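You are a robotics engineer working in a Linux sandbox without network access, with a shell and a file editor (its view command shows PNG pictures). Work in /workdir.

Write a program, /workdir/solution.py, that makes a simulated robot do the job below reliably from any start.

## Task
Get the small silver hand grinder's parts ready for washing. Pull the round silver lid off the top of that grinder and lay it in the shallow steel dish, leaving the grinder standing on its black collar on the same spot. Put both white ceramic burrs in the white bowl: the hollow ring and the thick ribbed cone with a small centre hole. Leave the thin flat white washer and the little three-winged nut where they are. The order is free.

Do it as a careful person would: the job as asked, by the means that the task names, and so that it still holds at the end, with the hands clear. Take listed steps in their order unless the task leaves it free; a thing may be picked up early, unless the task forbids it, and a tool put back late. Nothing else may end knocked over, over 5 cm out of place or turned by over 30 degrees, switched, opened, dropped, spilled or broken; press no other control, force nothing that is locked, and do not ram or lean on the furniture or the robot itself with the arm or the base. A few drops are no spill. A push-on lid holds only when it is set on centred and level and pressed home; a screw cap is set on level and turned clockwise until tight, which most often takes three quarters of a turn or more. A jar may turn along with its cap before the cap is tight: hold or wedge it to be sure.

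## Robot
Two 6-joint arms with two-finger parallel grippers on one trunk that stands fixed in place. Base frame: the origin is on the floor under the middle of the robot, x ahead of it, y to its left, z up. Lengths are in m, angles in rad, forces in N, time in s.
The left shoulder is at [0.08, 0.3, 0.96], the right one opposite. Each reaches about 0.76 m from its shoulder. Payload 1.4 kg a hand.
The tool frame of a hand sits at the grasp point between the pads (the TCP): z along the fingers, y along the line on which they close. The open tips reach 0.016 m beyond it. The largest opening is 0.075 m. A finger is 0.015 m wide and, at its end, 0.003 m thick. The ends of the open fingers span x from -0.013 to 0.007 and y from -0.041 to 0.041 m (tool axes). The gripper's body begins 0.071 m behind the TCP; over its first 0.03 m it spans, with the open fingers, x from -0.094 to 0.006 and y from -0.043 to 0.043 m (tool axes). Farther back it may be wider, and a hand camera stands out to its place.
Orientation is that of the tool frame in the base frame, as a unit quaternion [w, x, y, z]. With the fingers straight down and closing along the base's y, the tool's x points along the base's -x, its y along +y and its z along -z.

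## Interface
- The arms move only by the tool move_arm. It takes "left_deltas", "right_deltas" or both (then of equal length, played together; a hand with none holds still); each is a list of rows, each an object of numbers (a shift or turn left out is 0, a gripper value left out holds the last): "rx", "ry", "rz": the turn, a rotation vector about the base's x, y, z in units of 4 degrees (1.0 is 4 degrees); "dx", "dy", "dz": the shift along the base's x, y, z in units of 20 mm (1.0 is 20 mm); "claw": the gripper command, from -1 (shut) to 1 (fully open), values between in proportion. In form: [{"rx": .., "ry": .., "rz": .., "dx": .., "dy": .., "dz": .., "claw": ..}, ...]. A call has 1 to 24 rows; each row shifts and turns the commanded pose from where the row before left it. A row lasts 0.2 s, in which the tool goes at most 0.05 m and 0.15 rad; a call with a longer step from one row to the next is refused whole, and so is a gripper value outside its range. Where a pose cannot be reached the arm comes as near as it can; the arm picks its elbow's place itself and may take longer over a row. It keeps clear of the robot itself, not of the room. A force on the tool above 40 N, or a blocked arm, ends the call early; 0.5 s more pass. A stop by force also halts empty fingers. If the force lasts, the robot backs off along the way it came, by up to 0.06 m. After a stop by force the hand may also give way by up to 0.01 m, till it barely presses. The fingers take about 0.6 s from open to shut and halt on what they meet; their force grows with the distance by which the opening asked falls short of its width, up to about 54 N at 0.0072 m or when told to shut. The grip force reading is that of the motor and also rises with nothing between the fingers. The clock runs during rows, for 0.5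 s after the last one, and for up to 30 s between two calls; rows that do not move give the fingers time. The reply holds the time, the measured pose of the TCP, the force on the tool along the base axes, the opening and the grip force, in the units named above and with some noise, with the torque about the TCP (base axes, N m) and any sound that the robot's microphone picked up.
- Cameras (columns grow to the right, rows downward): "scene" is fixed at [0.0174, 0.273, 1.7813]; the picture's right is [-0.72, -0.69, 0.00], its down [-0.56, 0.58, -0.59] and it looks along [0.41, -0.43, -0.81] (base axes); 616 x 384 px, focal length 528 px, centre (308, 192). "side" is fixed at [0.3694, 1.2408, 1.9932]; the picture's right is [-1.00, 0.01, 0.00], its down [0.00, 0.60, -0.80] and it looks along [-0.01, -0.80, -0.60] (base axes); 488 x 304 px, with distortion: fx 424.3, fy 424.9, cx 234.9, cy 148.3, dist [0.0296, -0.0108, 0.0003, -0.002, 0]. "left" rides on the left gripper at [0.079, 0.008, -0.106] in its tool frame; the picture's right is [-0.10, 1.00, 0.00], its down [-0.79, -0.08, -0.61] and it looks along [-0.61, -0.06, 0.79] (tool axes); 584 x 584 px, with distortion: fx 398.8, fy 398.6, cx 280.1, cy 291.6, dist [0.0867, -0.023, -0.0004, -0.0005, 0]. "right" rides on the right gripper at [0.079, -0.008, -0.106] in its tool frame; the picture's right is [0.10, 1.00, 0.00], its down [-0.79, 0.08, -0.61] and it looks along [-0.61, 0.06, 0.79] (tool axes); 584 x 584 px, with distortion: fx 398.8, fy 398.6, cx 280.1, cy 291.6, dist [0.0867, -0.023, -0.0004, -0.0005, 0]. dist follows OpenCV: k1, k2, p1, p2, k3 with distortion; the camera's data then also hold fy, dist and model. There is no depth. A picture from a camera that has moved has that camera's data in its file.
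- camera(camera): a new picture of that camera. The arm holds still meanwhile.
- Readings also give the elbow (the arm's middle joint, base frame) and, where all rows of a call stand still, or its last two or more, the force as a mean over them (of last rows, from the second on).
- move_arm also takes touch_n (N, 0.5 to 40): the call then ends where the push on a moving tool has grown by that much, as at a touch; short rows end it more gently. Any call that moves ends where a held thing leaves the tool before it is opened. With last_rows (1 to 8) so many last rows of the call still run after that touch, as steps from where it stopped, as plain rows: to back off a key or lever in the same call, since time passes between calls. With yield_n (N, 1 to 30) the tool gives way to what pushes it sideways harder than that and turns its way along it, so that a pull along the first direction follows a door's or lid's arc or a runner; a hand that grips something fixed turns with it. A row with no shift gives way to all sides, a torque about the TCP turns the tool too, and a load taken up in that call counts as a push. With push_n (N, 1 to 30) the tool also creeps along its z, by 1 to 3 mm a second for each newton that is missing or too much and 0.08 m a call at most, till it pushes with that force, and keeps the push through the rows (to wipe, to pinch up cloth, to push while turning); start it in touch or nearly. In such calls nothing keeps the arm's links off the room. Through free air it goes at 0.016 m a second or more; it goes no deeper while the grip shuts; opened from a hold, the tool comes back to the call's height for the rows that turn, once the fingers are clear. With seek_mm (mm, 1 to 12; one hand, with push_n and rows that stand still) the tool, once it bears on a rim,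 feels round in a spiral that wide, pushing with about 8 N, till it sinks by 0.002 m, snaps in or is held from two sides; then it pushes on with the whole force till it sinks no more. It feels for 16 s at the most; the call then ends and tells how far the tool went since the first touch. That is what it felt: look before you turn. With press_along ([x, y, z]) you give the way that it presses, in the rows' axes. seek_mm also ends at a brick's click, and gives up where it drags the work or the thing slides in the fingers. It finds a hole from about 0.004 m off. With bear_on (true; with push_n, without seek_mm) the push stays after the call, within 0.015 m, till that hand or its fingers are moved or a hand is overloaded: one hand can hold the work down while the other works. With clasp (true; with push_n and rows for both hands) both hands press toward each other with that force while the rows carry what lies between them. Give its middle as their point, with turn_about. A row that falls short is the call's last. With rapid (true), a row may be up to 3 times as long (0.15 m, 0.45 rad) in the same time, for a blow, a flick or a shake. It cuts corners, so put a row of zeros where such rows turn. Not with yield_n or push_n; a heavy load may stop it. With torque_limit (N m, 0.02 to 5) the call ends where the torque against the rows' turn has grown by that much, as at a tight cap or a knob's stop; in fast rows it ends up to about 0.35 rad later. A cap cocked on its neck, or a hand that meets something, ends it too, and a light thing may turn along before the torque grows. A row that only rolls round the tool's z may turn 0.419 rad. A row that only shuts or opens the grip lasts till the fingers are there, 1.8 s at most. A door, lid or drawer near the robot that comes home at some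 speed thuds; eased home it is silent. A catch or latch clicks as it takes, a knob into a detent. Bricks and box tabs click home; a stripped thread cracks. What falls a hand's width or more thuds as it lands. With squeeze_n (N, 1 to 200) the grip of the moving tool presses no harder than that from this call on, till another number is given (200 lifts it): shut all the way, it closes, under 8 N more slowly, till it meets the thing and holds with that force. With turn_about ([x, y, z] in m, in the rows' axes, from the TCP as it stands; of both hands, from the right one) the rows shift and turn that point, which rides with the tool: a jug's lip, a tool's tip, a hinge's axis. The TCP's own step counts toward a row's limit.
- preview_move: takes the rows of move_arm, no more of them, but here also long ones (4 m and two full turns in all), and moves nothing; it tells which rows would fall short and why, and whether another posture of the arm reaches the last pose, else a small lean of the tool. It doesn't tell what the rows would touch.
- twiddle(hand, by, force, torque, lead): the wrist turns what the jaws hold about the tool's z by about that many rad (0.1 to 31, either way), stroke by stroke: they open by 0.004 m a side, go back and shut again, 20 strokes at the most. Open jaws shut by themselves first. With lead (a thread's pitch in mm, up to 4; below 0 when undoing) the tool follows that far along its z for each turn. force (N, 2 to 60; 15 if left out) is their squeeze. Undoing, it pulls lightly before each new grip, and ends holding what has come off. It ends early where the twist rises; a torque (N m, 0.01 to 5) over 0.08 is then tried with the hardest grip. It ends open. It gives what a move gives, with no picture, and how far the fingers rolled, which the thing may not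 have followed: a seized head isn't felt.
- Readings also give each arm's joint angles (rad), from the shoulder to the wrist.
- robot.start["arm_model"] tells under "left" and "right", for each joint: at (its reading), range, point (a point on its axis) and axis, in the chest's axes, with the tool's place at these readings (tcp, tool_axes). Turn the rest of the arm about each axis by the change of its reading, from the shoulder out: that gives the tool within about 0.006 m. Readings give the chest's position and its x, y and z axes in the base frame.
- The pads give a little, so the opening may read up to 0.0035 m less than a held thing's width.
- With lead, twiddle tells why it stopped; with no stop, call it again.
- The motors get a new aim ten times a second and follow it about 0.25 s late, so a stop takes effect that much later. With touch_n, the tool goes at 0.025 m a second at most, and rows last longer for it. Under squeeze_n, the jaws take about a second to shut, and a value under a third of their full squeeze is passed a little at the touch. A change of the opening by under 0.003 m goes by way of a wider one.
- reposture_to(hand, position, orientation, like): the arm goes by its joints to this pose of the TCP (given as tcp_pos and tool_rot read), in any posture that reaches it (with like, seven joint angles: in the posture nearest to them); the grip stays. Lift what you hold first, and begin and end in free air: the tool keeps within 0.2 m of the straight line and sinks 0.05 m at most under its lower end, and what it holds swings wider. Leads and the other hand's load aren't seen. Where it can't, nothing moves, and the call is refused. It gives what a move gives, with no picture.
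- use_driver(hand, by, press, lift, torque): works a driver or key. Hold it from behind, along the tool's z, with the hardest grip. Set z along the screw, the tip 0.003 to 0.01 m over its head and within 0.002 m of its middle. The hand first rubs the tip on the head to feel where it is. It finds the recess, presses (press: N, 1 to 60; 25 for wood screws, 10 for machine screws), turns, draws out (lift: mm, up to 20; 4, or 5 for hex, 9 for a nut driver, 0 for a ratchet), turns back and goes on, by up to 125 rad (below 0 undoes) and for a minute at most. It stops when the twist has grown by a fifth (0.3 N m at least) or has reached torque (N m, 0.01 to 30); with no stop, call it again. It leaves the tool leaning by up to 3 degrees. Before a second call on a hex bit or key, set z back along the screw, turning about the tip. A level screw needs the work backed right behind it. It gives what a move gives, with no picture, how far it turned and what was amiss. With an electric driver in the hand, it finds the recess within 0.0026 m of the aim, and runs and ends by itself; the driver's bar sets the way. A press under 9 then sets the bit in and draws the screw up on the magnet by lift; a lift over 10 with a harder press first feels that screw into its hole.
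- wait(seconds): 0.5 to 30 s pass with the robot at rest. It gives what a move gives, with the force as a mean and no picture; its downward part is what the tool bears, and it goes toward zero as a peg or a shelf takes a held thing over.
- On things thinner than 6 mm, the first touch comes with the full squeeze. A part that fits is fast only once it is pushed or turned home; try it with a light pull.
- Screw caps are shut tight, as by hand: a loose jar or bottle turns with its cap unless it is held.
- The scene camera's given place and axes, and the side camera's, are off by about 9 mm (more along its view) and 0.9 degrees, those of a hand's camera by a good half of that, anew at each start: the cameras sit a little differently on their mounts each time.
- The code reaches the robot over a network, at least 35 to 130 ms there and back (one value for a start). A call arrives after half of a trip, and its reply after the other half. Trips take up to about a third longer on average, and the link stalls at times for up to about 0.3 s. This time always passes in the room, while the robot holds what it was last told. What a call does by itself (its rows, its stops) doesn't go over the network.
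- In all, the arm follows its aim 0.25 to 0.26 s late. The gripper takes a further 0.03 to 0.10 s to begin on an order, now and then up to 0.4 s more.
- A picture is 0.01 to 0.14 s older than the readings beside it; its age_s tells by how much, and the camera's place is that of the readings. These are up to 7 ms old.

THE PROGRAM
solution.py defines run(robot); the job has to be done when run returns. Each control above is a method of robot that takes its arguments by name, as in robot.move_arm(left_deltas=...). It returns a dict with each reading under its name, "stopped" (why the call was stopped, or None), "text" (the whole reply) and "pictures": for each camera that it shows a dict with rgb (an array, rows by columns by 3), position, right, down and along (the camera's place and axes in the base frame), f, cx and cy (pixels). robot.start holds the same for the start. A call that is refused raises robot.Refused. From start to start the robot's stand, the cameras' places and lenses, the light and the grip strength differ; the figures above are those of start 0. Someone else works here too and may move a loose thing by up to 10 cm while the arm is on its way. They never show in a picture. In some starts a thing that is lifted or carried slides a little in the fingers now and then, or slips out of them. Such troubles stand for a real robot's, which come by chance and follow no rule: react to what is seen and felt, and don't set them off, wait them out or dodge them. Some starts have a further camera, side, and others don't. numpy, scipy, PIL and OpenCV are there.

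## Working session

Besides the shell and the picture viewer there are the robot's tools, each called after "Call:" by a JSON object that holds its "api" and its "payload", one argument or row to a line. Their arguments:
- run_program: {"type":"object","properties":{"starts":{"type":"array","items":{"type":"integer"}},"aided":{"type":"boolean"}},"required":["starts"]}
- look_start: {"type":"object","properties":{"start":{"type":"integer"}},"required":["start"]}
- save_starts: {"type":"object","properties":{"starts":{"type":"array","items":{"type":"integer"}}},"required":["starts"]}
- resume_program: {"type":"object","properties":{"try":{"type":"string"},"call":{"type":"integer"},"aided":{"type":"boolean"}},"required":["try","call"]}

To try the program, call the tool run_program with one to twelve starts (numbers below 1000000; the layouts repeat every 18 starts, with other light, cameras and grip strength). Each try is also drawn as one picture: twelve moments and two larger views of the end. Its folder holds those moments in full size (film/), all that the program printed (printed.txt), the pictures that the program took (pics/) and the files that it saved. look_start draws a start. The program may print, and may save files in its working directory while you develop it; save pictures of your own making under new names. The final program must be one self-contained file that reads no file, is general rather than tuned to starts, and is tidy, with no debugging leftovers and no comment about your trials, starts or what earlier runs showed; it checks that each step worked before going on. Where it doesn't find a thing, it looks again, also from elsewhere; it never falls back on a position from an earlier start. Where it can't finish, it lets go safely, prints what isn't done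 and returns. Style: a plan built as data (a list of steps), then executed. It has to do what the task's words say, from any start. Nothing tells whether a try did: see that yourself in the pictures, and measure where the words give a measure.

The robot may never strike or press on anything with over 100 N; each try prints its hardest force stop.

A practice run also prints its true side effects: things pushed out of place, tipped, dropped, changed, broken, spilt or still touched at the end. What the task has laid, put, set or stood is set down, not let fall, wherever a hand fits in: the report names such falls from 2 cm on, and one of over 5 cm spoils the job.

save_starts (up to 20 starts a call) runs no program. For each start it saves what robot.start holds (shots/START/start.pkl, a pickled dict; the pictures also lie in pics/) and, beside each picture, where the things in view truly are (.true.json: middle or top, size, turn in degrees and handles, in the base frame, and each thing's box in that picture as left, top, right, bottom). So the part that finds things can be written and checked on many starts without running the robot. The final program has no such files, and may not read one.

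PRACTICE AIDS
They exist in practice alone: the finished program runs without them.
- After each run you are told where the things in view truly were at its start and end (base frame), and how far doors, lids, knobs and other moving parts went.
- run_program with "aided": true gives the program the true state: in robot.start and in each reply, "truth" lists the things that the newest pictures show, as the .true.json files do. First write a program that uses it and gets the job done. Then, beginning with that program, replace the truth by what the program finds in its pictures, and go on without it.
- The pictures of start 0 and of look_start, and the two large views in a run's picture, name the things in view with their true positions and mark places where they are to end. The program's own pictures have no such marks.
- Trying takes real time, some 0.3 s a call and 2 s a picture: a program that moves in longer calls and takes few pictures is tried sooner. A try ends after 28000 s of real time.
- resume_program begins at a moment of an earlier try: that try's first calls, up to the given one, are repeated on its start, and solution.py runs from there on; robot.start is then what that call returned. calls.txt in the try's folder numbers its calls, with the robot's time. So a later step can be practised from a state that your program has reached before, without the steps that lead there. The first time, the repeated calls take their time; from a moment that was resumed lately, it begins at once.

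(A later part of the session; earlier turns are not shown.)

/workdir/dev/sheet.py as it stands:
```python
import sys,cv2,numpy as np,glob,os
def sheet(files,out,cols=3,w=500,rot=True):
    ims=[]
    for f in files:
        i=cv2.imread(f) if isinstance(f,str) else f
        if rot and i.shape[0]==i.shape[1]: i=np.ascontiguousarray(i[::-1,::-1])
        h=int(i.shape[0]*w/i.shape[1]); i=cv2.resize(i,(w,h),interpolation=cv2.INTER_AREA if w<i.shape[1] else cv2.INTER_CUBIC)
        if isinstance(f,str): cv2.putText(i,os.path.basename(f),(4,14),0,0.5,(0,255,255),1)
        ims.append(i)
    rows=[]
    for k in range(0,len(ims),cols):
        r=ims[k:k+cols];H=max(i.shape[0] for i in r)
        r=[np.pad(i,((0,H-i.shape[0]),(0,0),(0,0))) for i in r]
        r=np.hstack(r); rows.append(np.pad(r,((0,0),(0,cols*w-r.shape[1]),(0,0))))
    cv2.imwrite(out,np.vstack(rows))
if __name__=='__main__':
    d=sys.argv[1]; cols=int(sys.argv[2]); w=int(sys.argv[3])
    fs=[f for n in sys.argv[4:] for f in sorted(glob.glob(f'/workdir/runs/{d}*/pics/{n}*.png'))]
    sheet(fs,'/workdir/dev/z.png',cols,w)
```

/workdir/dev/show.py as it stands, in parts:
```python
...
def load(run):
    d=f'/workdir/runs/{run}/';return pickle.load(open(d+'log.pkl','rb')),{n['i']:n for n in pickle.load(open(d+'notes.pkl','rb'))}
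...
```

```bash
cd /workdir/dev; sed -n 262,445p p4_job.py
```

```text
        return placed(self.world.shapes[name].solid(np.array([MM, 0, 0]), UP) - [MM, 0, 0], pose)

    def hand_cloud(self, arm, opening):
        return np.vstack(both_fingers(FINGER_CLOUD, opening) + [self.palms[arm]])

    def room(self, arm, poses, opening, ignore=()):
        """For each pose, the least distance from the hand and its load to the table, the things and the other hand."""
        world, other = self.world, self.arms[arm is self.left]
        points = self.hand_cloud(arm, opening)
        bonus = np.zeros(len(points))
        if arm in self.loads:
            load = self.load_cloud(arm)
            points, bonus = np.vstack([points, load]), np.r_[bonus, np.full(len(load), 4 * MM)]
        points = placed(points, poses)
        room = np.inf if 'table' in ignore else 0.7 * (placed(self.palms[arm], poses)[..., 2].min(1) - TABLE)
        held = {name: self.held_pose(each)[:3, 3] for each, (name, _) in self.loads.items()}
        for name in world.known - set(ignore) - set(self.loads.get(arm, ())[:1]):
            foot = held.get(name, world[name])
            if name in self.inside:
                foot = world[self.inside[name]] + UP * world.shapes[self.inside[name]].wall
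            room = np.minimum(room, (world.shapes[name].distance(points - foot) + bonus).min(1))
        if other.name not in ignore:
            tree = cKDTree(placed(self.hand_cloud(other, other.opening), other.pose))
            room = np.minimum(room, tree.query(points, distance_upper_bound=BERTH)[0].min(1))
        return room

    def way_in(self, arm, poses, opening, ignore=()):
        """The room and the arm's slack on the last stretch to each pose, whichever is less."""
        room = np.full(len(poses), np.inf)
        for back in (0, CLEAR, 0.015, 0.03):
            room = narrowed(room, lambda some: arm.slack(backed(poses[some], back)) + 0.05 * back)
            room = narrowed(room, lambda some: self.room(arm, backed(poses[some], back), opening, ignore) + 0.05 * back)
        return room

    def choose_grip(self, arm, name):
        grip, foot = GRIPS[name], self.world[name]
        swing, pitch = grid(np.arange(-84, 85, 6) * DEG, np.arange(10, 56, 3) * DEG)
        poses = gripping(grip, foot, heading(arm.outward(foot)) + swing, pitch)
        costs = 0.004 * np.abs(swing) + 0.012 * np.abs(pitch - 22 * DEG)
        return cheapest(poses, costs, lambda poses: self.way_in(arm, poses, grip.width + GAP, [name]), 0.02)

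    def choose_release(self, arm, floor):
        """A pose from which the load is let go, as level and as close over a spot as the hand can bring it."""
        swing, pitch, ahead, rise = grid(np.arange(-45, 46, 15) * DEG, np.arange(10, 61, 4) * DEG,
                                         np.arange(0, 13, 4) * MM, np.arange(2, 33, 3) * MM)
        yaw = heading(arm.outward(floor)) + swing
        axes = leaning(yaw, pitch)
        load = self.load_cloud(arm) @ np.swapaxes(axes, 1, 2)
        place = floor - load.mean(1) * [1, 1, 0] + np.c_[ahead * np.cos(yaw), ahead * np.sin(yaw), rise - load[..., 2].min(1)]
        tilt = np.arccos(np.clip(axes[:, 2] @ self.loads[arm][1][:3, 2], -1, 1))
        costs = 0.002 * np.abs(swing) + 0.006 * tilt + 0.1 * ahead + 0.25 * rise
        return cheapest(pose_of(place, axes), costs, lambda poses: self.way_in(arm, poses, arm.opening + 0.008), 0.007)

    def inland(self, spots):
        """How far spots lie inside the part of the table that has been seen."""
        edges = ConvexHull(np.vstack(self.wood)).equations
        return -(spots[:, :2] @ edges[:, :2].T + edges[:, 2]).max(1)

    def choose_hold(self):
        """A grip on the grinder, and the way from there to a place where the other hand can come from the opposite side."""
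        left, right, grip = self.left, self.right, GRIPS['grinder']
        steps = np.stack(grid(np.arange(-22, 5), np.arange(-12, 13), np.arange(-22, 5)), 1)
        spots, yaws = self.world['grinder'] + steps * [0.01, 0.01, 0], steps[:, 2] * 5 * DEG
        holds, first = gripping(grip, spots, yaws, HOLD_PITCH), np.flatnonzero(~steps[:, :2].any(1))
        inland = np.where(steps[:, :2].any(1), self.inland(spots) - 0.025, np.inf)
        slack = narrowed(np.where(inland > 0, np.inf, 0), lambda some: 0.5 * left.slack(holds[some]))
        self.loads[left] = 'grinder', np.linalg.inv(holds[0]) @ pose_of(spots[0], np.eye(3))
        room = narrowed(np.where(slack > 0, np.inf, 0), lambda some: self.room(left, holds[some], grip.width, ['right', 'table']))
        del self.loads[left]
        tolls, source = toll(slack) + toll(room) + 0.3 * toll(inland), len(steps)
        a, b = cKDTree(steps).query_pairs(1.8, output_type='ndarray').T
        prices = np.r_[np.linalg.norm(steps[a] - steps[b], axis=1) * np.maximum(tolls[a], tolls[b]),
                       15 * (tolls[first] + toll(self.way_in(left, holds[first], WIDEST, ['grinder', 'right', 'table'])))]
        graph = coo_matrix((prices, (np.r_[a, first], np.r_[b, np.full(len(first), source)])), (source + 1,) * 2)
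        costs, before = dijkstra(graph, False, source, True)
        last, apart, pitch = grid(np.flatnonzero(costs[:-1] < np.inf), np.array([180, 175, 170]) * DEG, np.array([45, 55]) * DEG)
        pulls = gripping(PULL_GRIP, spots[last] + UP * SKIM, yaws[last] + apart, pitch)
        reach = np.where(yaws[last] < -60 * DEG, np.inf, 0)
        for tried in (backed(pulls, CLEAR), shifted(pulls, UP * 0.06)):
            reach = narrowed(reach, lambda some: right.slack(tried[some]))
        costs = costs[last] + 10 * tolls[last] + 30 * toll(reach) + 50 * (np.pi - apart) + 10 * pitch
        if not np.isfinite(costs).any():
            return None
        best = costs.argmin()
        way = [last[best]]
        while before[way[0]] != source:
            way.insert(0, before[way[0]])
        self.way, self.pull = pose_of(spots[way], turn(np.outer(yaws[way], UP))), (yaws[last[best]] + apart[best], pitch[best])
        print('  pull plan', round(costs[best]), np.round(spots[way[-1]], 3), 'yaws', round(yaws[way[0]] / DEG), round(yaws[way[-1]] / DEG), np.array(self.pull) / DEG, 'reach', round(reach[best], 3), 'slack', np.round(2e3 * slack[way][[0, -1]]), round(2e3 * slack[way].min()), 'room', np.round(1e3 * room[way][[0, -1]]), round(1e3 * room[way].min()), 'inland', round(inland[way[-1]] + 0.025, 3), len(way))  #DEV
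        return holds[way[0]]

    # Moving

    @staticmethod
    def within_reach(arm, pose):
        poses = shifted(pose, np.outer(np.arange(0, -0.25, -0.005), arm.outward(pose[:3, 3])))
        return poses[np.minimum(arm.slack(poses), 0.008).argmax()]

    def lookout(self, arm, goal):
        """A pose behind a goal from which to look at it, raised until the hand can safely arrive there."""
        for rise in np.arange(0, 0.05, 0.005):
            pose = self.within_reach(arm, shifted(backed(goal, HOVER), UP * rise))
            if self.room(arm, pose[None], arm.opening)[0] > 0.9 * BERTH:
                break
        return pose

    def rest(self, arm):
        side = 1 if arm is self.left else -1
        return pose_of([0.36, 0.23 * side, 1.12], leaning(-30 * DEG * side, 28 * DEG))

    def travel(self, arm, goal):
        """Goes to a pose, over the things if they are in the way."""
        start, options = arm.pose, []
        for rise in np.arange(0, 0.2, 0.02):
            top = min(start[2, 3], goal[2, 3]) + rise
            corners = [self.within_reach(arm, shifted(pose, UP * (top - pose[2, 3]))) for pose in (start, goal) if top > pose[2, 3]]
            way = track([start, *corners, goal], 0.012)
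            room, count = self.room(arm, way, arm.opening), np.arange(len(way))
            wanted = np.minimum(np.minimum(min(room[0], 0.02) + 0.002 * count, room[-1] + 0.002 * count[::-1]), BERTH)
            slack = arm.slack(way)
            lack = np.max(wanted - room) if slack.min() > min(slack[0], 0) - 3 * MM else np.inf
            options.append((max(lack, 2 * MM), rise, room[2:].min(initial=room[-1]) - min(room[0] - 2 * MM, 0), corners))
            if lack <= 2 * MM:
                break
        lack, rise, least, corners = min(options)
        print('   travel', arm.name, round(lack, 3), rise, round(least, 3))  #DEV
        if lack > 0.012 or least <= 0:
            raise NoWay(f'there is no free way for the {arm.name} arm')
        arm.move(*corners, goal, stride=0.02 if arm in self.loads else 0.03)

    @staticmethod
    def settle(arm, goal, play, push=0.03):
        """Creeps to a goal against the joints' friction, and gives up where an aim so far beyond it does not help.
        play: what may be missed along the hand, across it and upward."""
        def off():
            return np.abs(difference(arm.pose, goal)[:3] @ turn(UP * heading(goal[:3, 2])) / play).max()

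        easy = arm.lead - arm.drag
        for tries in range(10):
            if off() < 1 and min(play) < 2 * MM:
                arm.wait(0.7)
            if off() < 1:
                break
            if np.linalg.norm((arm.lead - easy)[:3]) > push:
                print('  BLOCKED')  #DEV
                arm.nudge(easy - arm.lead)
                break
            miss = difference(arm.pose, goal)
            arm.nudge(miss * min(0.8, 0.004 / np.linalg.norm(miss[:3])))
        print('  settle', tries, np.round(difference(arm.pose, goal)[:3] @ turn(UP * heading(goal[:3, 2])) * -1e3, 1))  #DEV
        return off() < 2

    def approach(self, arm, name, choose, opening, play, locate=None):
        """Brings the hand to a pose at a thing, looking on the way and choosing anew where the thing has moved."""
        goal = None
        for _ in range(5):
            goal, spot = choose() if goal is None else goal, self.world[name].copy()
            if goal is None:
                raise NoWay(f'the {arm.name} hand cannot get at the {name}')
            print('  goal', name, np.round(goal[:3, 3], 3), 'yaw', round(heading(goal[:3, 2]) / DEG), 'pitch', round(np.arccos(-goal[2, 2]) / DEG))  #DEV
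            self.travel(arm, self.lookout(arm, goal))
            if opening and abs(arm.opening - opening) > 3 * MM:
                arm.claw(opening)
            seen = self.look(arm, name)
            if name not in seen:
                self.travel(arm, self.rest(arm))
                if not self.seek(name):
                    raise Trouble(f'the {name} is not to be seen')
                goal = None
                continue
            first, goal, spot = goal, choose(), self.world[name].copy()
            if goal is None or np.linalg.norm(difference(first, goal) * np.repeat([1, 0.1], 3)) > 0.025:
                continue
            for back in (NEAR, 0):
                there = backed(locate(seen[name]) if locate and name in seen else shifted(goal, self.world[name] - spot), back)
                arm.move(*([backed(there, CLEAR - NEAR)] if back else []), there, stride=0.008 if back else 0.004)
                if not self.settle(arm, there, np.maximum(play, 0.15 * back), 0.017 if arm in self.loads and not back else 0.03):
                    break
                if not back:
                    return
                seen = self.look(arm, name)
                if np.linalg.norm(self.world[name] - spot) > 0.012 or (opening and name not in seen):
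                    break
            self.withdraw(arm, HOVER - back)
```

```bash
cd /workdir/dev; cat p3_arm.py; cat logger.py; cat show.py sum.sh; ls /workdir; ls /workdir/tries 2>/dev/null | tail -15
```

```text
from p2_world import *  #DEV


# Poses are 4 x 4 matrices, and most functions take a stack of them as well.
def pose_of(place, axes):
    pose = np.zeros(np.broadcast_shapes(np.shape(place)[:-1], np.shape(axes)[:-2]) + (4, 4))
    pose[..., :3, :3], pose[..., :3, 3], pose[..., 3, 3] = axes, place, 1
    return pose


def placed(points, pose):
    return points @ np.swapaxes(pose[..., :3, :3], -1, -2) + pose[..., None, :3, 3]


def shifted(pose, shift):
    return pose_of(pose[..., :3, 3] + shift, pose[..., :3, :3])


def backed(pose, distance):
    return shifted(pose, -distance * pose[..., :3, 2])


def leaning(yaw, pitch):
    """Tool axes with the pads closing level and the fingers leaning forward from straight down by pitch."""
    return turn(np.multiply.outer(yaw, UP)) @ turn(np.multiply.outer(pitch, [0, -1, 0])) @ np.diag([-1.0, 1, -1])


def difference(first, second):
    """The shift and the turn that lead from one pose to another."""
    return np.concatenate([second[..., :3, 3] - first[..., :3, 3],
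                           angle(second[..., :3, :3] @ np.swapaxes(first[..., :3, :3], -1, -2))], -1)


def moved(pose, change):
    return pose_of(pose[..., :3, 3] + change[..., :3], turn(change[..., 3:]) @ pose[..., :3, :3])


def track(poses, stride):
    """Poses along the straight lines through the given ones, no more than a stride apart."""
    stack = [poses[0][None]]
    for first, second in zip(poses, poses[1:]):
        change = difference(first, second)
        count = int(max(np.linalg.norm(change[:3]), 0.25 * np.linalg.norm(change[3:])) / stride) + 1
        stack.append(moved(first, np.outer(np.arange(1, count + 1) / count, change)))
    return np.concatenate(stack)


class Trouble(Exception):
    """A step did not work."""


class NoWay(Trouble):
    """No move was found for it."""


class Linkage:
    """The kinematics of one arm."""

    def __init__(self, model, chest, chest_axes):
        self.used = [low < high for low, high in model['range']]
        self.rest, self.range = np.array(model['at'])[self.used], np.array(model['range'])[self.used]
        self.points = chest + np.array(model['point'])[self.used] @ chest_axes
        self.ways = unit(np.array(model['axis'])[self.used] @ chest_axes)
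        self.tool = pose_of(chest + np.array(model['tcp']) @ chest_axes, turn(angle((np.array(model['tool_axes']) @ chest_axes).T)))

    def limits(self, elbow, margin):
        low, high = (self.range + [margin, -margin]).T
        return np.r_[low[:2], elbow, low[3:]], high

    def forward(self, joints):
        """The tool's poses, and how they change with each joint."""
        frame, points, ways = np.eye(4), [], []
        for point, way, change in zip(self.points, self.ways, (joints - self.rest).T):
            axes = turn(np.multiply.outer(change, way))
            frame = frame @ pose_of(point - axes @ point, axes)
            points.append(frame[..., :3, :3] @ point + frame[..., :3, 3])
            ways.append(frame[..., :3, :3] @ way)
        frame, ways = frame @ self.tool, np.array(ways)
        return frame, np.moveaxis(np.concatenate([cross(ways, frame[..., :3, 3] - points), ways], -1), 0, -1)

    def inverse(self, poses, joints):
        """Joint angles for a stack of poses, and by how much they miss."""
        weight, joints = np.repeat([1, 0.2], 3), np.tile(joints, (len(poses), 1))
        for _ in range(12):
            here, slopes = self.forward(joints)
            miss, slopes = difference(here, poses) * weight, np.swapaxes(slopes, 1, 2) * weight
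            step = np.linalg.solve(slopes @ np.swapaxes(slopes, 1, 2) + 5e-5 * np.eye(6), slopes @ miss[..., None])[..., 0]
            step /= np.maximum(np.abs(step).max(1, keepdims=True) / 0.5, 1)
            joints = np.clip(joints + step, *self.limits(0.3, -0.2))
        return joints, np.linalg.norm(miss, axis=1)


class Arm:
    """One arm. Its poses are true ones: the readings corrected by what the cameras have shown."""

    FRICTION = np.array([3, 10, 10, 6, 3, 3]) * 1e-3    # how far a moving joint trails its aim
    SLANT = np.array([0, 0.6, 1.2, 0.9, np.pi / 2, 0])  # a working posture, to start the search for others from

    def __init__(self, robot, name, hear):
        self.robot, self.name, self.hear, start = robot, name, hear, robot.start
        self.links = Linkage(start['arm_model'][name], np.array(start['chest position']), np.array(start['chest axes']))
        self.note(start)
        self.aim, self.error, self.trend = self.read, np.zeros(6), np.zeros(6)
        self.eye = Eye(name, start['pictures'][name], self.read[:3, 3], self.read[:3, :3])

    def note(self, reply):
        w, x, y, z = reply[self.name + '_tool_rot']
        self.read = pose_of(reply[self.name + '_tcp_pos'], Rotation.from_quat([x, y, z, w]).as_matrix())
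        self.joints = np.array(reply[self.name + '_joint angles'])[self.links.used]
        self.opening, self.reply = reply[self.name + '_gripper_width'], reply
        self.force = np.array(reply[self.name + '_wrist_force'])  #DEV

    @property
    def pose(self):
        return moved(self.read, self.error)

    @property
    def lead(self):
        """How far the aim lies beyond the hand, which is how hard the soft joints pull."""
        return difference(self.read, self.aim)

    @property
    def drag(self):
        """The part of the lead that the joints' friction takes up."""
        return self.links.forward(self.joints)[1] @ (self.trend * self.FRICTION)

    def outward(self, places):
        return unit((places - self.links.points[0]) * [1, 1, 0])

    def slack(self, poses):
        """Roughly how far the hand could still go from each pose before a joint ends or the elbow is too straight."""
        joints, miss = self.links.inverse(moved(poses, -self.error), self.SLANT)
        low, high = self.links.limits(0.45, 0)
        return 0.07 * np.minimum(joints - low, high - joints).min(1) - miss

    def photo(self):
        picture = self.robot.camera(camera=self.name)['pictures'][self.name]
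        self.read = pose_of(*self.eye.reading(View(picture)))
        return picture

    def wait(self, seconds):
        self.hear(self.robot.wait(seconds=seconds))

    def send(self, rows, change, **options):
        """Plays rows that change the aim by so much. A stop puts the aim at the hand, and the end of its reach holds it back."""
        lead, reply = self.lead, self.robot.move_arm(**{self.name + '_deltas': rows}, **options)
        if 'reach' in reply['text']: print('  REACH', [l for l in reply['text'].split('\n') if 'reach' in l])  #DEV
        self.note(reply)
        self.aim = moved(self.read, lead) if 'out of reach' in reply['text'] else moved(self.aim, change)
        if reply['stopped']:
            self.aim, self.trend = self.read, np.zeros(6)
        self.hear(reply)
        if reply['stopped']:
            raise Trouble(f'the {self.name} arm was stopped ({reply["stopped"]})')

    def move(self, *poses, stride=0.03):
        """Goes through poses in straight lines. Each joint is aimed past its goal by what holds it back."""
        way = track([self.read] + [moved(pose, -self.error) for pose in poses], stride)
        joints = self.links.inverse(way, self.joints)[0]
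        slopes, trends = self.links.forward(joints)[1], [self.trend]
        for change in np.diff(joints, axis=0):
            trends.append(np.clip(trends[-1] + change / (0.3 * self.FRICTION), -1, 1))
        leads = (slopes @ (np.array(trends) * self.FRICTION)[..., None])[..., 0]
        aims = track([self.aim, *moved(way, self.lead + leads - leads[0])[1:]], 0.035)
        self.trend = trends[-1]
        self.steer(aims)
        self.last = difference(poses[-1], self.pose) * np.repeat([1e3, 1 / DEG], 3)  #DEV
        LOG.moved(self)  #DEV

    def nudge(self, change):
        """Shifts the aim alone, whether the hand follows or not."""
        self.trend = np.clip(self.trend + np.linalg.solve(self.links.forward(self.joints)[1], change) / self.FRICTION, -1, 1)
        self.steer(track([self.aim, moved(self.aim, change)], 0.004))

    def steer(self, aims):
        aims = np.concatenate([aims, aims[-1:]])
        steps = difference(aims[:-1], aims[1:]) / np.repeat([0.02, 4 * DEG], 3)
        rows = [dict(zip(('dx', 'dy', 'dz', 'rx', 'ry', 'rz'), step)) for step in steps.tolist()]
        for first in range(0, len(rows), 24):
            self.send(rows[first:first + 24], difference(aims[first], aims[:first + 25][-1]))

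    def claw(self, opening, **options):
        self.send([{'claw': float(np.clip(2 * opening / WIDEST - 1, -1, 1))}], np.zeros(6), **options)


import pickle, time, traceback, glob
np.set_printoptions(precision=4, suppress=True, linewidth=220)
TRUE_NAMES = {'ring burr': 'ring', 'cone burr': 'cone', 'cupping bowl': 'bowl', 'parts dish': 'dish', 'small coffee grinder': 'grinder',
              'catch cup': 'cup', 'click washer': 'washer', 'small grinder lid': 'lid'}


def _named():
    named = {k: v for k, v in globals().items() if isinstance(v, (type, Shape)) and not k.startswith('_')}
    named.update({'shape ' + k: v for k, v in SHAPES.items()})
    named['LOG'] = LOG
    return named


class _Saver(pickle.Pickler):
    def persistent_id(self, obj):
        return self.ids.get(id(obj))


class _Loader(pickle.Unpickler):
    def persistent_load(self, key):
        return _named()[key]


class Logged:
    def __init__(self, robot):
        self.robot, self.start, self.Refused, self.log = robot, robot.start, robot.Refused, [('start', {}, robot.start)]
        self.notes, self.t0, self.file = [], time.process_time(), open('trace.txt', 'w')

    def __getattr__(self, name):
        def call(**kw):
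            reply = (name == 'move_arm' and self.drop(kw)) or getattr(self.robot, name)(**kw)
            self.log.append((name, kw, reply))
            return reply
        return call

    def drop(self, kw):
        # drop.txt: lines of "thing, which long move with it, share of that move"
        keys = ('dx', 'dy', 'dz', 'rx', 'ry', 'rz')
        for arm, (name, _) in getattr(self, 'the_job', self).__dict__.get('loads', {}).items():
            rows, key = kw.get(arm.name + '_deltas', []), arm.name + '_deltas'
            for d in self.drops:
                if d[0] == name:
                    if sum(np.linalg.norm([r.get(k, 0) for k in keys[:3]]) for r in rows) > (0.4 if name == 'grinder' else 1.5):
                        d[1] = int(d[1]) - 1
                    if d[1] == 0:
                        self.drops.remove(d)
                        m = min(max(int(len(rows) * float(d[2])), 2), 16)
                        rows = [dict(r) for r in rows[:m]]
                        rows[m - 2]['claw'] = float(2 * (arm.opening + 0.008) / WIDEST - 1)
                        reply = self.robot.move_arm(**{key: rows + [{'dz': 0.0}] * 3 + [{'claw': -1.0}] + [{'dz': 0.0}] * 4})
                        aim, scale = arm.aim, np.repeat([0.02, 4 * DEG], 3)
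                        for r in rows:
                            aim = moved(aim, np.array([r.get(k, 0) for k in keys]) * scale)
                        arm.note(reply)
                        self.robot.move_arm(**{key: [dict(zip(keys, (difference(aim, arm.read) / scale).tolist()))]})
                        self.say('DROPPED', name, 'at', reply[arm.name + '_tcp_pos'])
                        return dict(reply, stopped='dropped')
                    break

    def truth(self):
        return {v: t for t in self.log[-1][2].get('truth', []) for k, v in TRUE_NAMES.items() if t['name'].endswith(k)}

    def true(self, name):
        t = self.truth().get(name)
        return t and (t['centre'], t['tilt'])

    def say(self, *a, **k):
        _print(f'{len(self.log) - 1:3d}', *a, file=self.file, flush=True)

    def skips(self, words):
        if self.skip_to == words:
            self.skip_to = None
        return self.skip_to

    def step(self, job, words):
        self.say('STEP', words, 'T%.0f' % max(r[2].get('time_s', 0) for r in self.log))
        with open(f'snap_{len(self.log) - 1}.pkl', 'wb') as file:
            saver = _Saver(file)
            saver.ids = {id(v): k for k, v in _named().items()}
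            saver.dump((job, words))

    def job(self, job):
        self.skip_to, self.the_job = None, job
        self.drops = [l.split() for l in open('/workdir/dev/drop.txt').read().split('\n') if l.strip()]
        rng = np.random.default_rng(int(self.start['pictures']['left']['rgb'].sum()) if 'left' in self.start['pictures'] else 0)
        for d in self.drops:
            if '-' in d[1]: d[1] = rng.integers(int(d[1][0]), int(d[1][2]) + 1)
            if d[2] == 'r': d[2] = rng.uniform(0.2, 1)
        if self.start['time_s'] == 0:
            return job
        run, call = open('/workdir/dev/resume.txt').read().split()
        job, self.skip_to = _Loader(open(f'/workdir/runs/{run}/snap_{call}.pkl', 'rb')).load()
        self.log = [('old', {}, {})] * int(call) + self.log
        self.the_job = job
        return job

    def looked(self, job, arm, view, seen):
        T, W = self.truth(), job.world
        def err(n):
            return ' (%.0f %.0f)' % tuple((W[n][:2] - T[n]['centre'][:2]) * 1e3) if n in T else ''
        self.say('look', arm.name[0], ' '.join('%.1f' % v for v in W[arm.name] * np.repeat([1e3, 1 / DEG], 3)), '|',
                 ' '.join(f"{n[:4]} {f.note[0]:.2f}/{f.note[1]:.0f}{'*' if f.note[2] else ''}{err(n)}" for n, f in seen.items()), 't%.0f' % (time.process_time() - self.t0))
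        self.notes.append(dict(i=len(self.log) - 1, arm=arm.name, error=W[arm.name].copy(), mount=arm.eye.mount, told=arm.eye.told, opening=arm.opening,
                               loads={a.name: l for a, l in job.loads.items()}, inside=dict(job.inside), things={n: W[n].copy() for n in W.known},
                               fits={n: (f.foot, f.axis, f.cov, f.note) for n, f in seen.items()}))

    def moved(self, arm):
        self.say('   move', arm.name[0], ' '.join('%.1f' % v for v in arm.last), 'F', arm.force, 'w', arm.opening)


_run, _print = run, print


def run(robot):
    global LOG, print
    robot = LOG = Logged(robot)
    print = LOG.say
    try:
        _run(robot)
    except Exception:
        print(traceback.format_exc())
        _print(traceback.format_exc()[-300:])
    finally:
        pickle.dump(robot.log, open('log.pkl', 'wb'))
        pickle.dump(robot.notes, open('notes.pkl', 'wb'))
import sys,pickle
from p4_job import *
from sheet import sheet
def load(run):
    d=f'/workdir/runs/{run}/';return pickle.load(open(d+'log.pkl','rb')),{n['i']:n for n in pickle.load(open(d+'notes.pkl','rb'))}
def pic(log,notes,i,k=1):
    name,p=list(log[i][2]['pictures'].items())[0];v=View(p);im=cv2.resize(v.rgb[...,::-1],None,fx=k,fy=k).copy()
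    for n,(foot,axis,cov,note) in notes.get(i,{'fits':{}})['fits'].items():
        P,T,sh=SHAPES[n].outline(foot,axis)
        for u in v.pixels(P)[sh]: cv2.circle(im,tuple(np.round((u+.5)*k-.5).astype(int)),2,(0,255,0),-1)
    if im.shape[0]==im.shape[1]: im=np.ascontiguousarray(im[::-1,::-1])
    cv2.putText(im,f'{i} {name}',(5,22),0,0.8,(0,255,255),2)
    return im
if __name__=='__main__':
    cols,w=int(sys.argv[1]),int(sys.argv[2]);ims=[]
    for a in sys.argv[3:]:
        if 'start' in a: log,notes=load(a)
        else: ims.append(pic(log,notes,int(a)))
    sheet(ims,'z.png',cols,w,rot=False)
#!/bin/bash
# compact story of runs
cd /workdir/runs
for r in $1*; do echo; echo "== $r"; grep "STEP\|Trouble\|RELEASED\|DROPPED\|contains\|BLOCKED\|Not \|Error\|REACH${2:+\\|$2}" $r/trace.txt | sed 's/  */ /g; s/STEP //; s/the //g; s/ T[0-9]*$//; s/put \(.*\) burr in bowl/\U\1/; s/stopped in row//; s/; commanded.*//; s/REACH.*(row/REACH(/; s/(1 is at shoulder)//' | cut -c1-${3:-100} | tr '\n' '|'; done; echo
dev
pics
runs
shots
solution.py
start0
```

```bash
cd /workdir/runs; ls -d 030*; sed -n 1,140p 030_start36/trace.txt | cut -c1-170 | grep -v "   move" | head -70
```

```text
030_start27
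030_start30
030_start32
030_start33
030_start36
030_start38
030_start39
030_start40
030_start41
030_start42
  0 STEP find the things T0
  5   calibrated 0.9791666666666666
 11   calibrated 1.0
 14 look r 5.0 3.9 -6.1 -1.3 2.2 -3.3 | dish 0.71/4 (6 6) cone 0.83/3 (2 6) ring 0.85/2* (2 6) bowl 0.69/1 (3 4) grin 0.66/0 (4 7) wash 0.64/0* t14
 14 look r 8.2 0.6 -5.9 -1.7 0.7 -2.9 | dish 0.90/1 (6 6) cone 0.85/1 (2 7) ring 0.78/2 (1 7) cup 0.67/2* (5 7) bowl 0.48/4 (3 5) grin 0.39/1 (4 7) t18
 14 STEP put the ring burr in the bowl T15
 14   goal ring [0.5   0.137 0.921] yaw -20 pitch 22
 14    travel left 0.002 0.0 0.037
 17 look l -1.5 -1.2 5.5 -2.5 -4.4 0.6 | ring 0.86/1 (1 6) wash 0.72/1 (2 10) cone 0.51/0 (2 7) grin 0.49/0 (3 7) bowl 0.35/3 (3 5) t21
 18   settle 0 [ 1.4 -1.3 -1.9]
 19 look l -1.0 -1.1 4.9 -2.5 -4.5 0.5 | ring 0.88/0 (1 6) wash 0.77/1 (1 11) t24
 21   settle 0 [-0.4 -0.2 -0.1]
 23   grasp ring 0.0374
 25   goal bowl [0.432 0.036 0.939] yaw -35 pitch 18
 25    travel left 0.002 0.02 0.035
 27    slid ring 0.5 1.7
 27 look l -4.2 -8.5 1.9 -3.7 -3.7 0.4 | dish 0.84/2 (4 6) cone 0.86/5 (1 6) grin 0.77/0 (3 6) wash 0.71/1 (2 9) cup 0.62/1 (3 6) bowl 0.48/10 (2 5) t26
 28   settle 0 [-1.2 -1.6  0.3]
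 29    slid ring 0.71 1.2
 29 look l -3.8 -9.1 1.5 -3.7 -3.5 0.3 | dish 0.78/3 (4 5) cone 0.67/2 (1 7) bowl 0.56/0 (2 5) t28
 30   settle 0 [ 0.  -0.8 -1.4]
 33    travel left 0.002 0.0 0.036
 35 look l -3.2 -9.0 4.6 -3.6 -3.6 -0.1 | cone 0.83/1 (1 7) grin 0.81/1 (3 7) wash 0.78/0 (1 9) dish 0.78/1 (4 5) bowl 0.66/0 (2 5) t30
 35    contains ring 0.42
 35 Trouble: the ring is not to be seen in the bowl.
 36    travel left 0.002 0.0 0.049
 39 look l -0.7 -4.3 6.8 -2.4 -4.7 0.9 | cone 0.83/3 (1 8) wash 0.70/2 (-0 13) bowl 0.68/1 (2 6) dish 0.60/6 (6 7) t32
 39 STEP put the ring burr in the bowl T76
 39    travel left 0.002 0.0 0.036
 41 look l -2.4 -6.2 4.6 -3.3 -3.6 1.0 | cone 0.84/1 (1 9) grin 0.83/0 (4 9) dish 0.84/2 (7 7) bowl 0.64/0 (2 6) t34
 41    contains ring 0.43
 41    travel left 0.002 0.0 0.041
 44 look l -2.4 -3.2 8.7 -2.2 -4.8 0.7 | cone 0.80/1 (1 9) dish 0.78/4 (7 7) bowl 0.75/0 (2 6) wash 0.68/1 (1 14) t36
 44    travel left 0.002 0.0 0.086
 47 look l -3.9 -10.9 3.2 -3.8 -3.3 1.2 | dish 0.82/2 (8 7) grin 0.80/3 (4 10) cone 0.78/2 (1 10) bowl 0.70/0 (2 7) wash 0.64/1 (3 13) t37
 47    travel left 0.002 0.0 0.091
 48    travel right 0.002 0.0 0.083
 51 look r 6.9 -2.1 -6.8 -2.6 1.1 -2.0 | bowl 0.66/0 (2 6) t40
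 51    travel right 0.002 0.0 0.094
 52    travel left 0.002 0.0 0.093
 55 look l -3.7 -8.8 4.6 -3.2 -4.0 1.3 | cone 0.81/1 (1 10) grin 0.79/0 (4 9) dish 0.69/1 (7 7) wash 0.67/1 (2 14) bowl 0.59/0 (2 7) t42
 55    travel left 0.002 0.0 0.112
 56    travel left 0.002 0.0 0.111
 59 look l -2.5 -3.0 5.4 -2.4 -4.5 1.1 | cone 0.85/2 (1 10) bowl 0.74/1 (2 7) wash 0.64/1 (1 13) grin 0.61/1 (4 9) cup 0.50/1 (9 7) dish 0.32/1 (7 7) t44
 59    travel left 0.002 0.0 0.134
 60    travel right 0.002 0.0 0.091
 63 look r 5.4 3.5 -4.0 -2.1 2.1 -2.8 | dish 0.87/1 (7 7) grin 0.80/1 (4 9) bowl 0.72/1 (2 6) wash 0.68/1 (5 14) cone 0.37/0 (1 9) t47
 63    travel right 0.002 0.0 0.102
 64    travel left 0.002 0.0 0.135
 67 look l -1.4 -2.7 5.9 -2.2 -4.4 1.4 | wash 0.76/0 (-0 16) cone 0.69/0 (1 9) t49
 67    travel left 0.002 0.0 0.14
 68    travel right 0.002 0.0 0.085
 71 look r 10.3 1.0 -6.4 -0.8 1.2 -2.6 | dish 0.90/0 (7 7) cup 0.70/2 (8 6) grin 0.51/0 (4 9) t51
 71    travel right 0.002 0.0 0.087
 72 STEP put the cone burr in the bowl T139
 72   goal cone [0.54  0.062 0.92 ] yaw -69 pitch 37
 72    travel left 0.002 0.0 0.039
 75 look l -7.5 1.8 2.8 -2.7 -5.0 1.0 | cone 0.85/0 (1 9) wash 0.61/0 (1 11) bowl 0.58/5 (2 6) grin 0.56/10 (4 9) cup 0.65/12* (11 31) t54
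 76   settle 0 [-3.  -3.2  3.7]
 77 look l -4.6 1.4 6.9 -2.3 -4.9 0.8 | cone 0.93/3 (1 9) wash 0.70/0 (1 12) cup 0.54/6 (13 41) grin 0.45/1 (4 9) dish 0.38/3 (6 7) t57
 80   settle 1 [ 1.8  0.9 -0.8]
 82   grasp cone 0.0265
 84   goal bowl [0.436 0.034 0.932] yaw -35 pitch 26
 84    travel left 0.002 0.04 0.037
 86    slid cone 0.78 -1.4
 86 look l -2.8 -8.1 5.8 -3.3 -3.8 0.6 | dish 0.80/2 (6 7) wash 0.79/2 (4 11) bowl 0.68/0 (2 6) grin 0.56/1 (4 8) cup 0.49/7 (6 16) t59
 87   settle 0 [-0.8 -1.4  1.7]
 88    slid cone 0.84 -0.1
 88 look l -3.0 -7.8 4.7 -3.4 -3.7 0.5 | wash 0.76/1 (4 11) bowl 0.72/0 (2 6) dish 0.71/2 (6 6) t61
 92   BLOCKED
```

```bash
cd /workdir/dev; python3 show.py 3 500 030_start36 29 31 35 41 88 108 2>&1 | tail -3; python3 - <<'E'
import pickle
log=pickle.load(open('/workdir/runs/030_start36/log.pkl','rb'))
last=None
for i,(n,kw,r) in enumerate(log[:125]):
    T={t['name']:t for t in r.get('truth',[])}
    s=' | '.join(f"{k[-9:]} {t['centre']} {t['tilt']}" for k,t in T.items() if 'burr' in k)
    if 22<=i<=45 or 82<=i<=112: print(i,n,r.get('left_gripper_width'),r.get('left_tcp_pos'),s if s!=last else '')
    last=s
E
```

```text
22 camera None None 
23 move_arm 0.0374 [0.5011, 0.1383, 0.9125] cone burr [0.54, 0.05, 0.908] 0 | ring burr [0.5, 0.13, 0.908] 0
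24 move_arm 0.0374 [0.5004, 0.1386, 0.9256] cone burr [0.54, 0.05, 0.908] 0 | ring burr [0.499, 0.131, 0.92] 1
25 move_arm 0.0374 [0.4807, 0.1454, 0.9813] cone burr [0.54, 0.05, 0.908] 0 | ring burr [0.48, 0.138, 0.975] 1
26 move_arm 0.0374 [0.4014, 0.0576, 1.013] cone burr [0.54, 0.05, 0.908] 0 | ring burr [0.397, 0.044, 1.005] 4
27 camera None None 
28 move_arm 0.0374 [0.4275, 0.0481, 0.9592] cone burr [0.54, 0.05, 0.908] 0 | ring burr [0.422, 0.034, 0.951] 4
29 camera None None 
30 move_arm 0.0374 [0.4348, 0.0444, 0.9342] cone burr [0.54, 0.05, 0.908] 0 | ring burr [0.43, 0.031, 0.926] 4
31 camera None None 
32 move_arm 0.0452 [0.4349, 0.0446, 0.9328] cone burr [0.54, 0.05, 0.908] 0 | ring burr [0.43, 0.031, 0.914] 0
33 move_arm 0.0452 [0.4195, 0.0564, 1.0002] 
34 move_arm 0.0452 [0.4361, 0.0457, 1.0083] 
35 camera None None 
36 wait 0.0452 [0.4362, 0.0458, 1.0086] 
37 move_arm 0.0452 [0.3647, 0.239, 1.1174] 
38 move_arm 0.0749 [0.3641, 0.2389, 1.119] 
39 camera None None 
40 move_arm 0.0749 [0.4312, 0.0415, 1.0017] 
41 camera None None 
42 move_arm 0.0749 [0.3638, 0.2348, 1.1172] 
43 move_arm 0.0749 [0.3639, 0.2348, 1.1173] 
44 camera None None 
45 move_arm 0.0749 [0.3499, 0.0685, 1.0395] 
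82 move_arm 0.0265 [0.5455, 0.0591, 0.9123] cone burr [0.542, 0.051, 0.908] 0 | ring burr [0.43, 0.031, 0.914] 0
83 move_arm 0.0265 [0.5456, 0.0593, 0.9211] cone burr [0.541, 0.051, 0.916] 0 | ring burr [0.43, 0.031, 0.914] 0
84 move_arm 0.0265 [0.532, 0.0943, 0.9729] cone burr [0.528, 0.084, 0.968] 1 | ring burr [0.43, 0.031, 0.914] 0
85 move_arm 0.0265 [0.4148, 0.0508, 0.9998] cone burr [0.41, 0.037, 0.992] 15 | ring burr [0.43, 0.031, 0.914] 0
86 camera None None 
87 move_arm 0.0265 [0.427, 0.048, 0.9494] cone burr [0.422, 0.035, 0.94] 18 | ring burr [0.43, 0.031, 0.914] 0
88 camera None None 
89 move_arm 0.0265 [0.4359, 0.0421, 0.9342] cone burr [0.432, 0.03, 0.925] 17 | ring burr [0.433, 0.029, 0.914] 0
90 move_arm 0.0265 [0.4362, 0.0425, 0.9339] 
91 move_arm 0.0265 [0.4364, 0.0426, 0.9339] 
92 move_arm 0.0265 [0.437, 0.0428, 0.9338] 
93 move_arm 0.0265 [0.4372, 0.0428, 0.9343] cone burr [0.432, 0.03, 0.925] 18 | ring burr [0.433, 0.029, 0.914] 0
94 move_arm 0.0265 [0.4152, 0.0595, 0.9819] cone burr [0.41, 0.046, 0.972] 19 | ring burr [0.429, 0.032, 0.914] 0
95 move_arm 0.0265 [0.415, 0.0579, 1.0059] cone burr [0.41, 0.045, 0.996] 18 | ring burr [0.429, 0.032, 0.914] 0
96 camera None None 
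97 move_arm 0.0265 [0.426, 0.0487, 0.9518] cone burr [0.422, 0.037, 0.942] 18 | ring burr [0.429, 0.032, 0.914] 0
98 camera None None 
99 move_arm 0.0265 [0.4323, 0.0435, 0.9345] cone burr [0.428, 0.032, 0.925] 18 | ring burr [0.429, 0.032, 0.914] 0
100 move_arm 0.0265 [0.4334, 0.0428, 0.9346] cone burr [0.429, 0.031, 0.925] 18 | ring burr [0.43, 0.031, 0.914] 0
101 move_arm 0.0265 [0.4342, 0.0422, 0.9343] cone burr [0.43, 0.031, 0.925] 18 | ring burr [0.431, 0.031, 0.914] 0
102 move_arm 0.0265 [0.4349, 0.0424, 0.934] cone burr [0.43, 0.03, 0.925] 17 | ring burr [0.431, 0.031, 0.914] 0
103 move_arm 0.0265 [0.4366, 0.0413, 0.9342] cone burr [0.432, 0.029, 0.925] 17 | ring burr [0.432, 0.03, 0.914] 0
104 camera None None 
105 move_arm 0.0367 [0.4386, 0.0406, 0.9328] cone burr [0.433, 0.029, 0.915] 0 | ring burr [0.433, 0.028, 0.914] 0
106 move_arm 0.0367 [0.4151, 0.0579, 0.9805] cone burr [0.412, 0.044, 0.96] 12 | ring burr [0.411, 0.045, 0.961] 9
107 move_arm 0.0367 [0.4314, 0.0427, 1.0086] cone burr [0.428, 0.029, 0.988] 15 | ring burr [0.428, 0.03, 0.99] 12
108 camera None None 
109 wait 0.0367 [0.4314, 0.0425, 1.0088] 
110 move_arm 0.0367 [0.3627, 0.2355, 1.1161] cone burr [0.365, 0.227, 1.101] 20 | ring burr [0.364, 0.228, 1.102] 16
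111 move_arm 0.0749 [0.3632, 0.2355, 1.1171] cone burr [0.368, 0.226, 0.908] 2 | ring burr [0.369, 0.226, 0.907] 0
112 camera None None 
```

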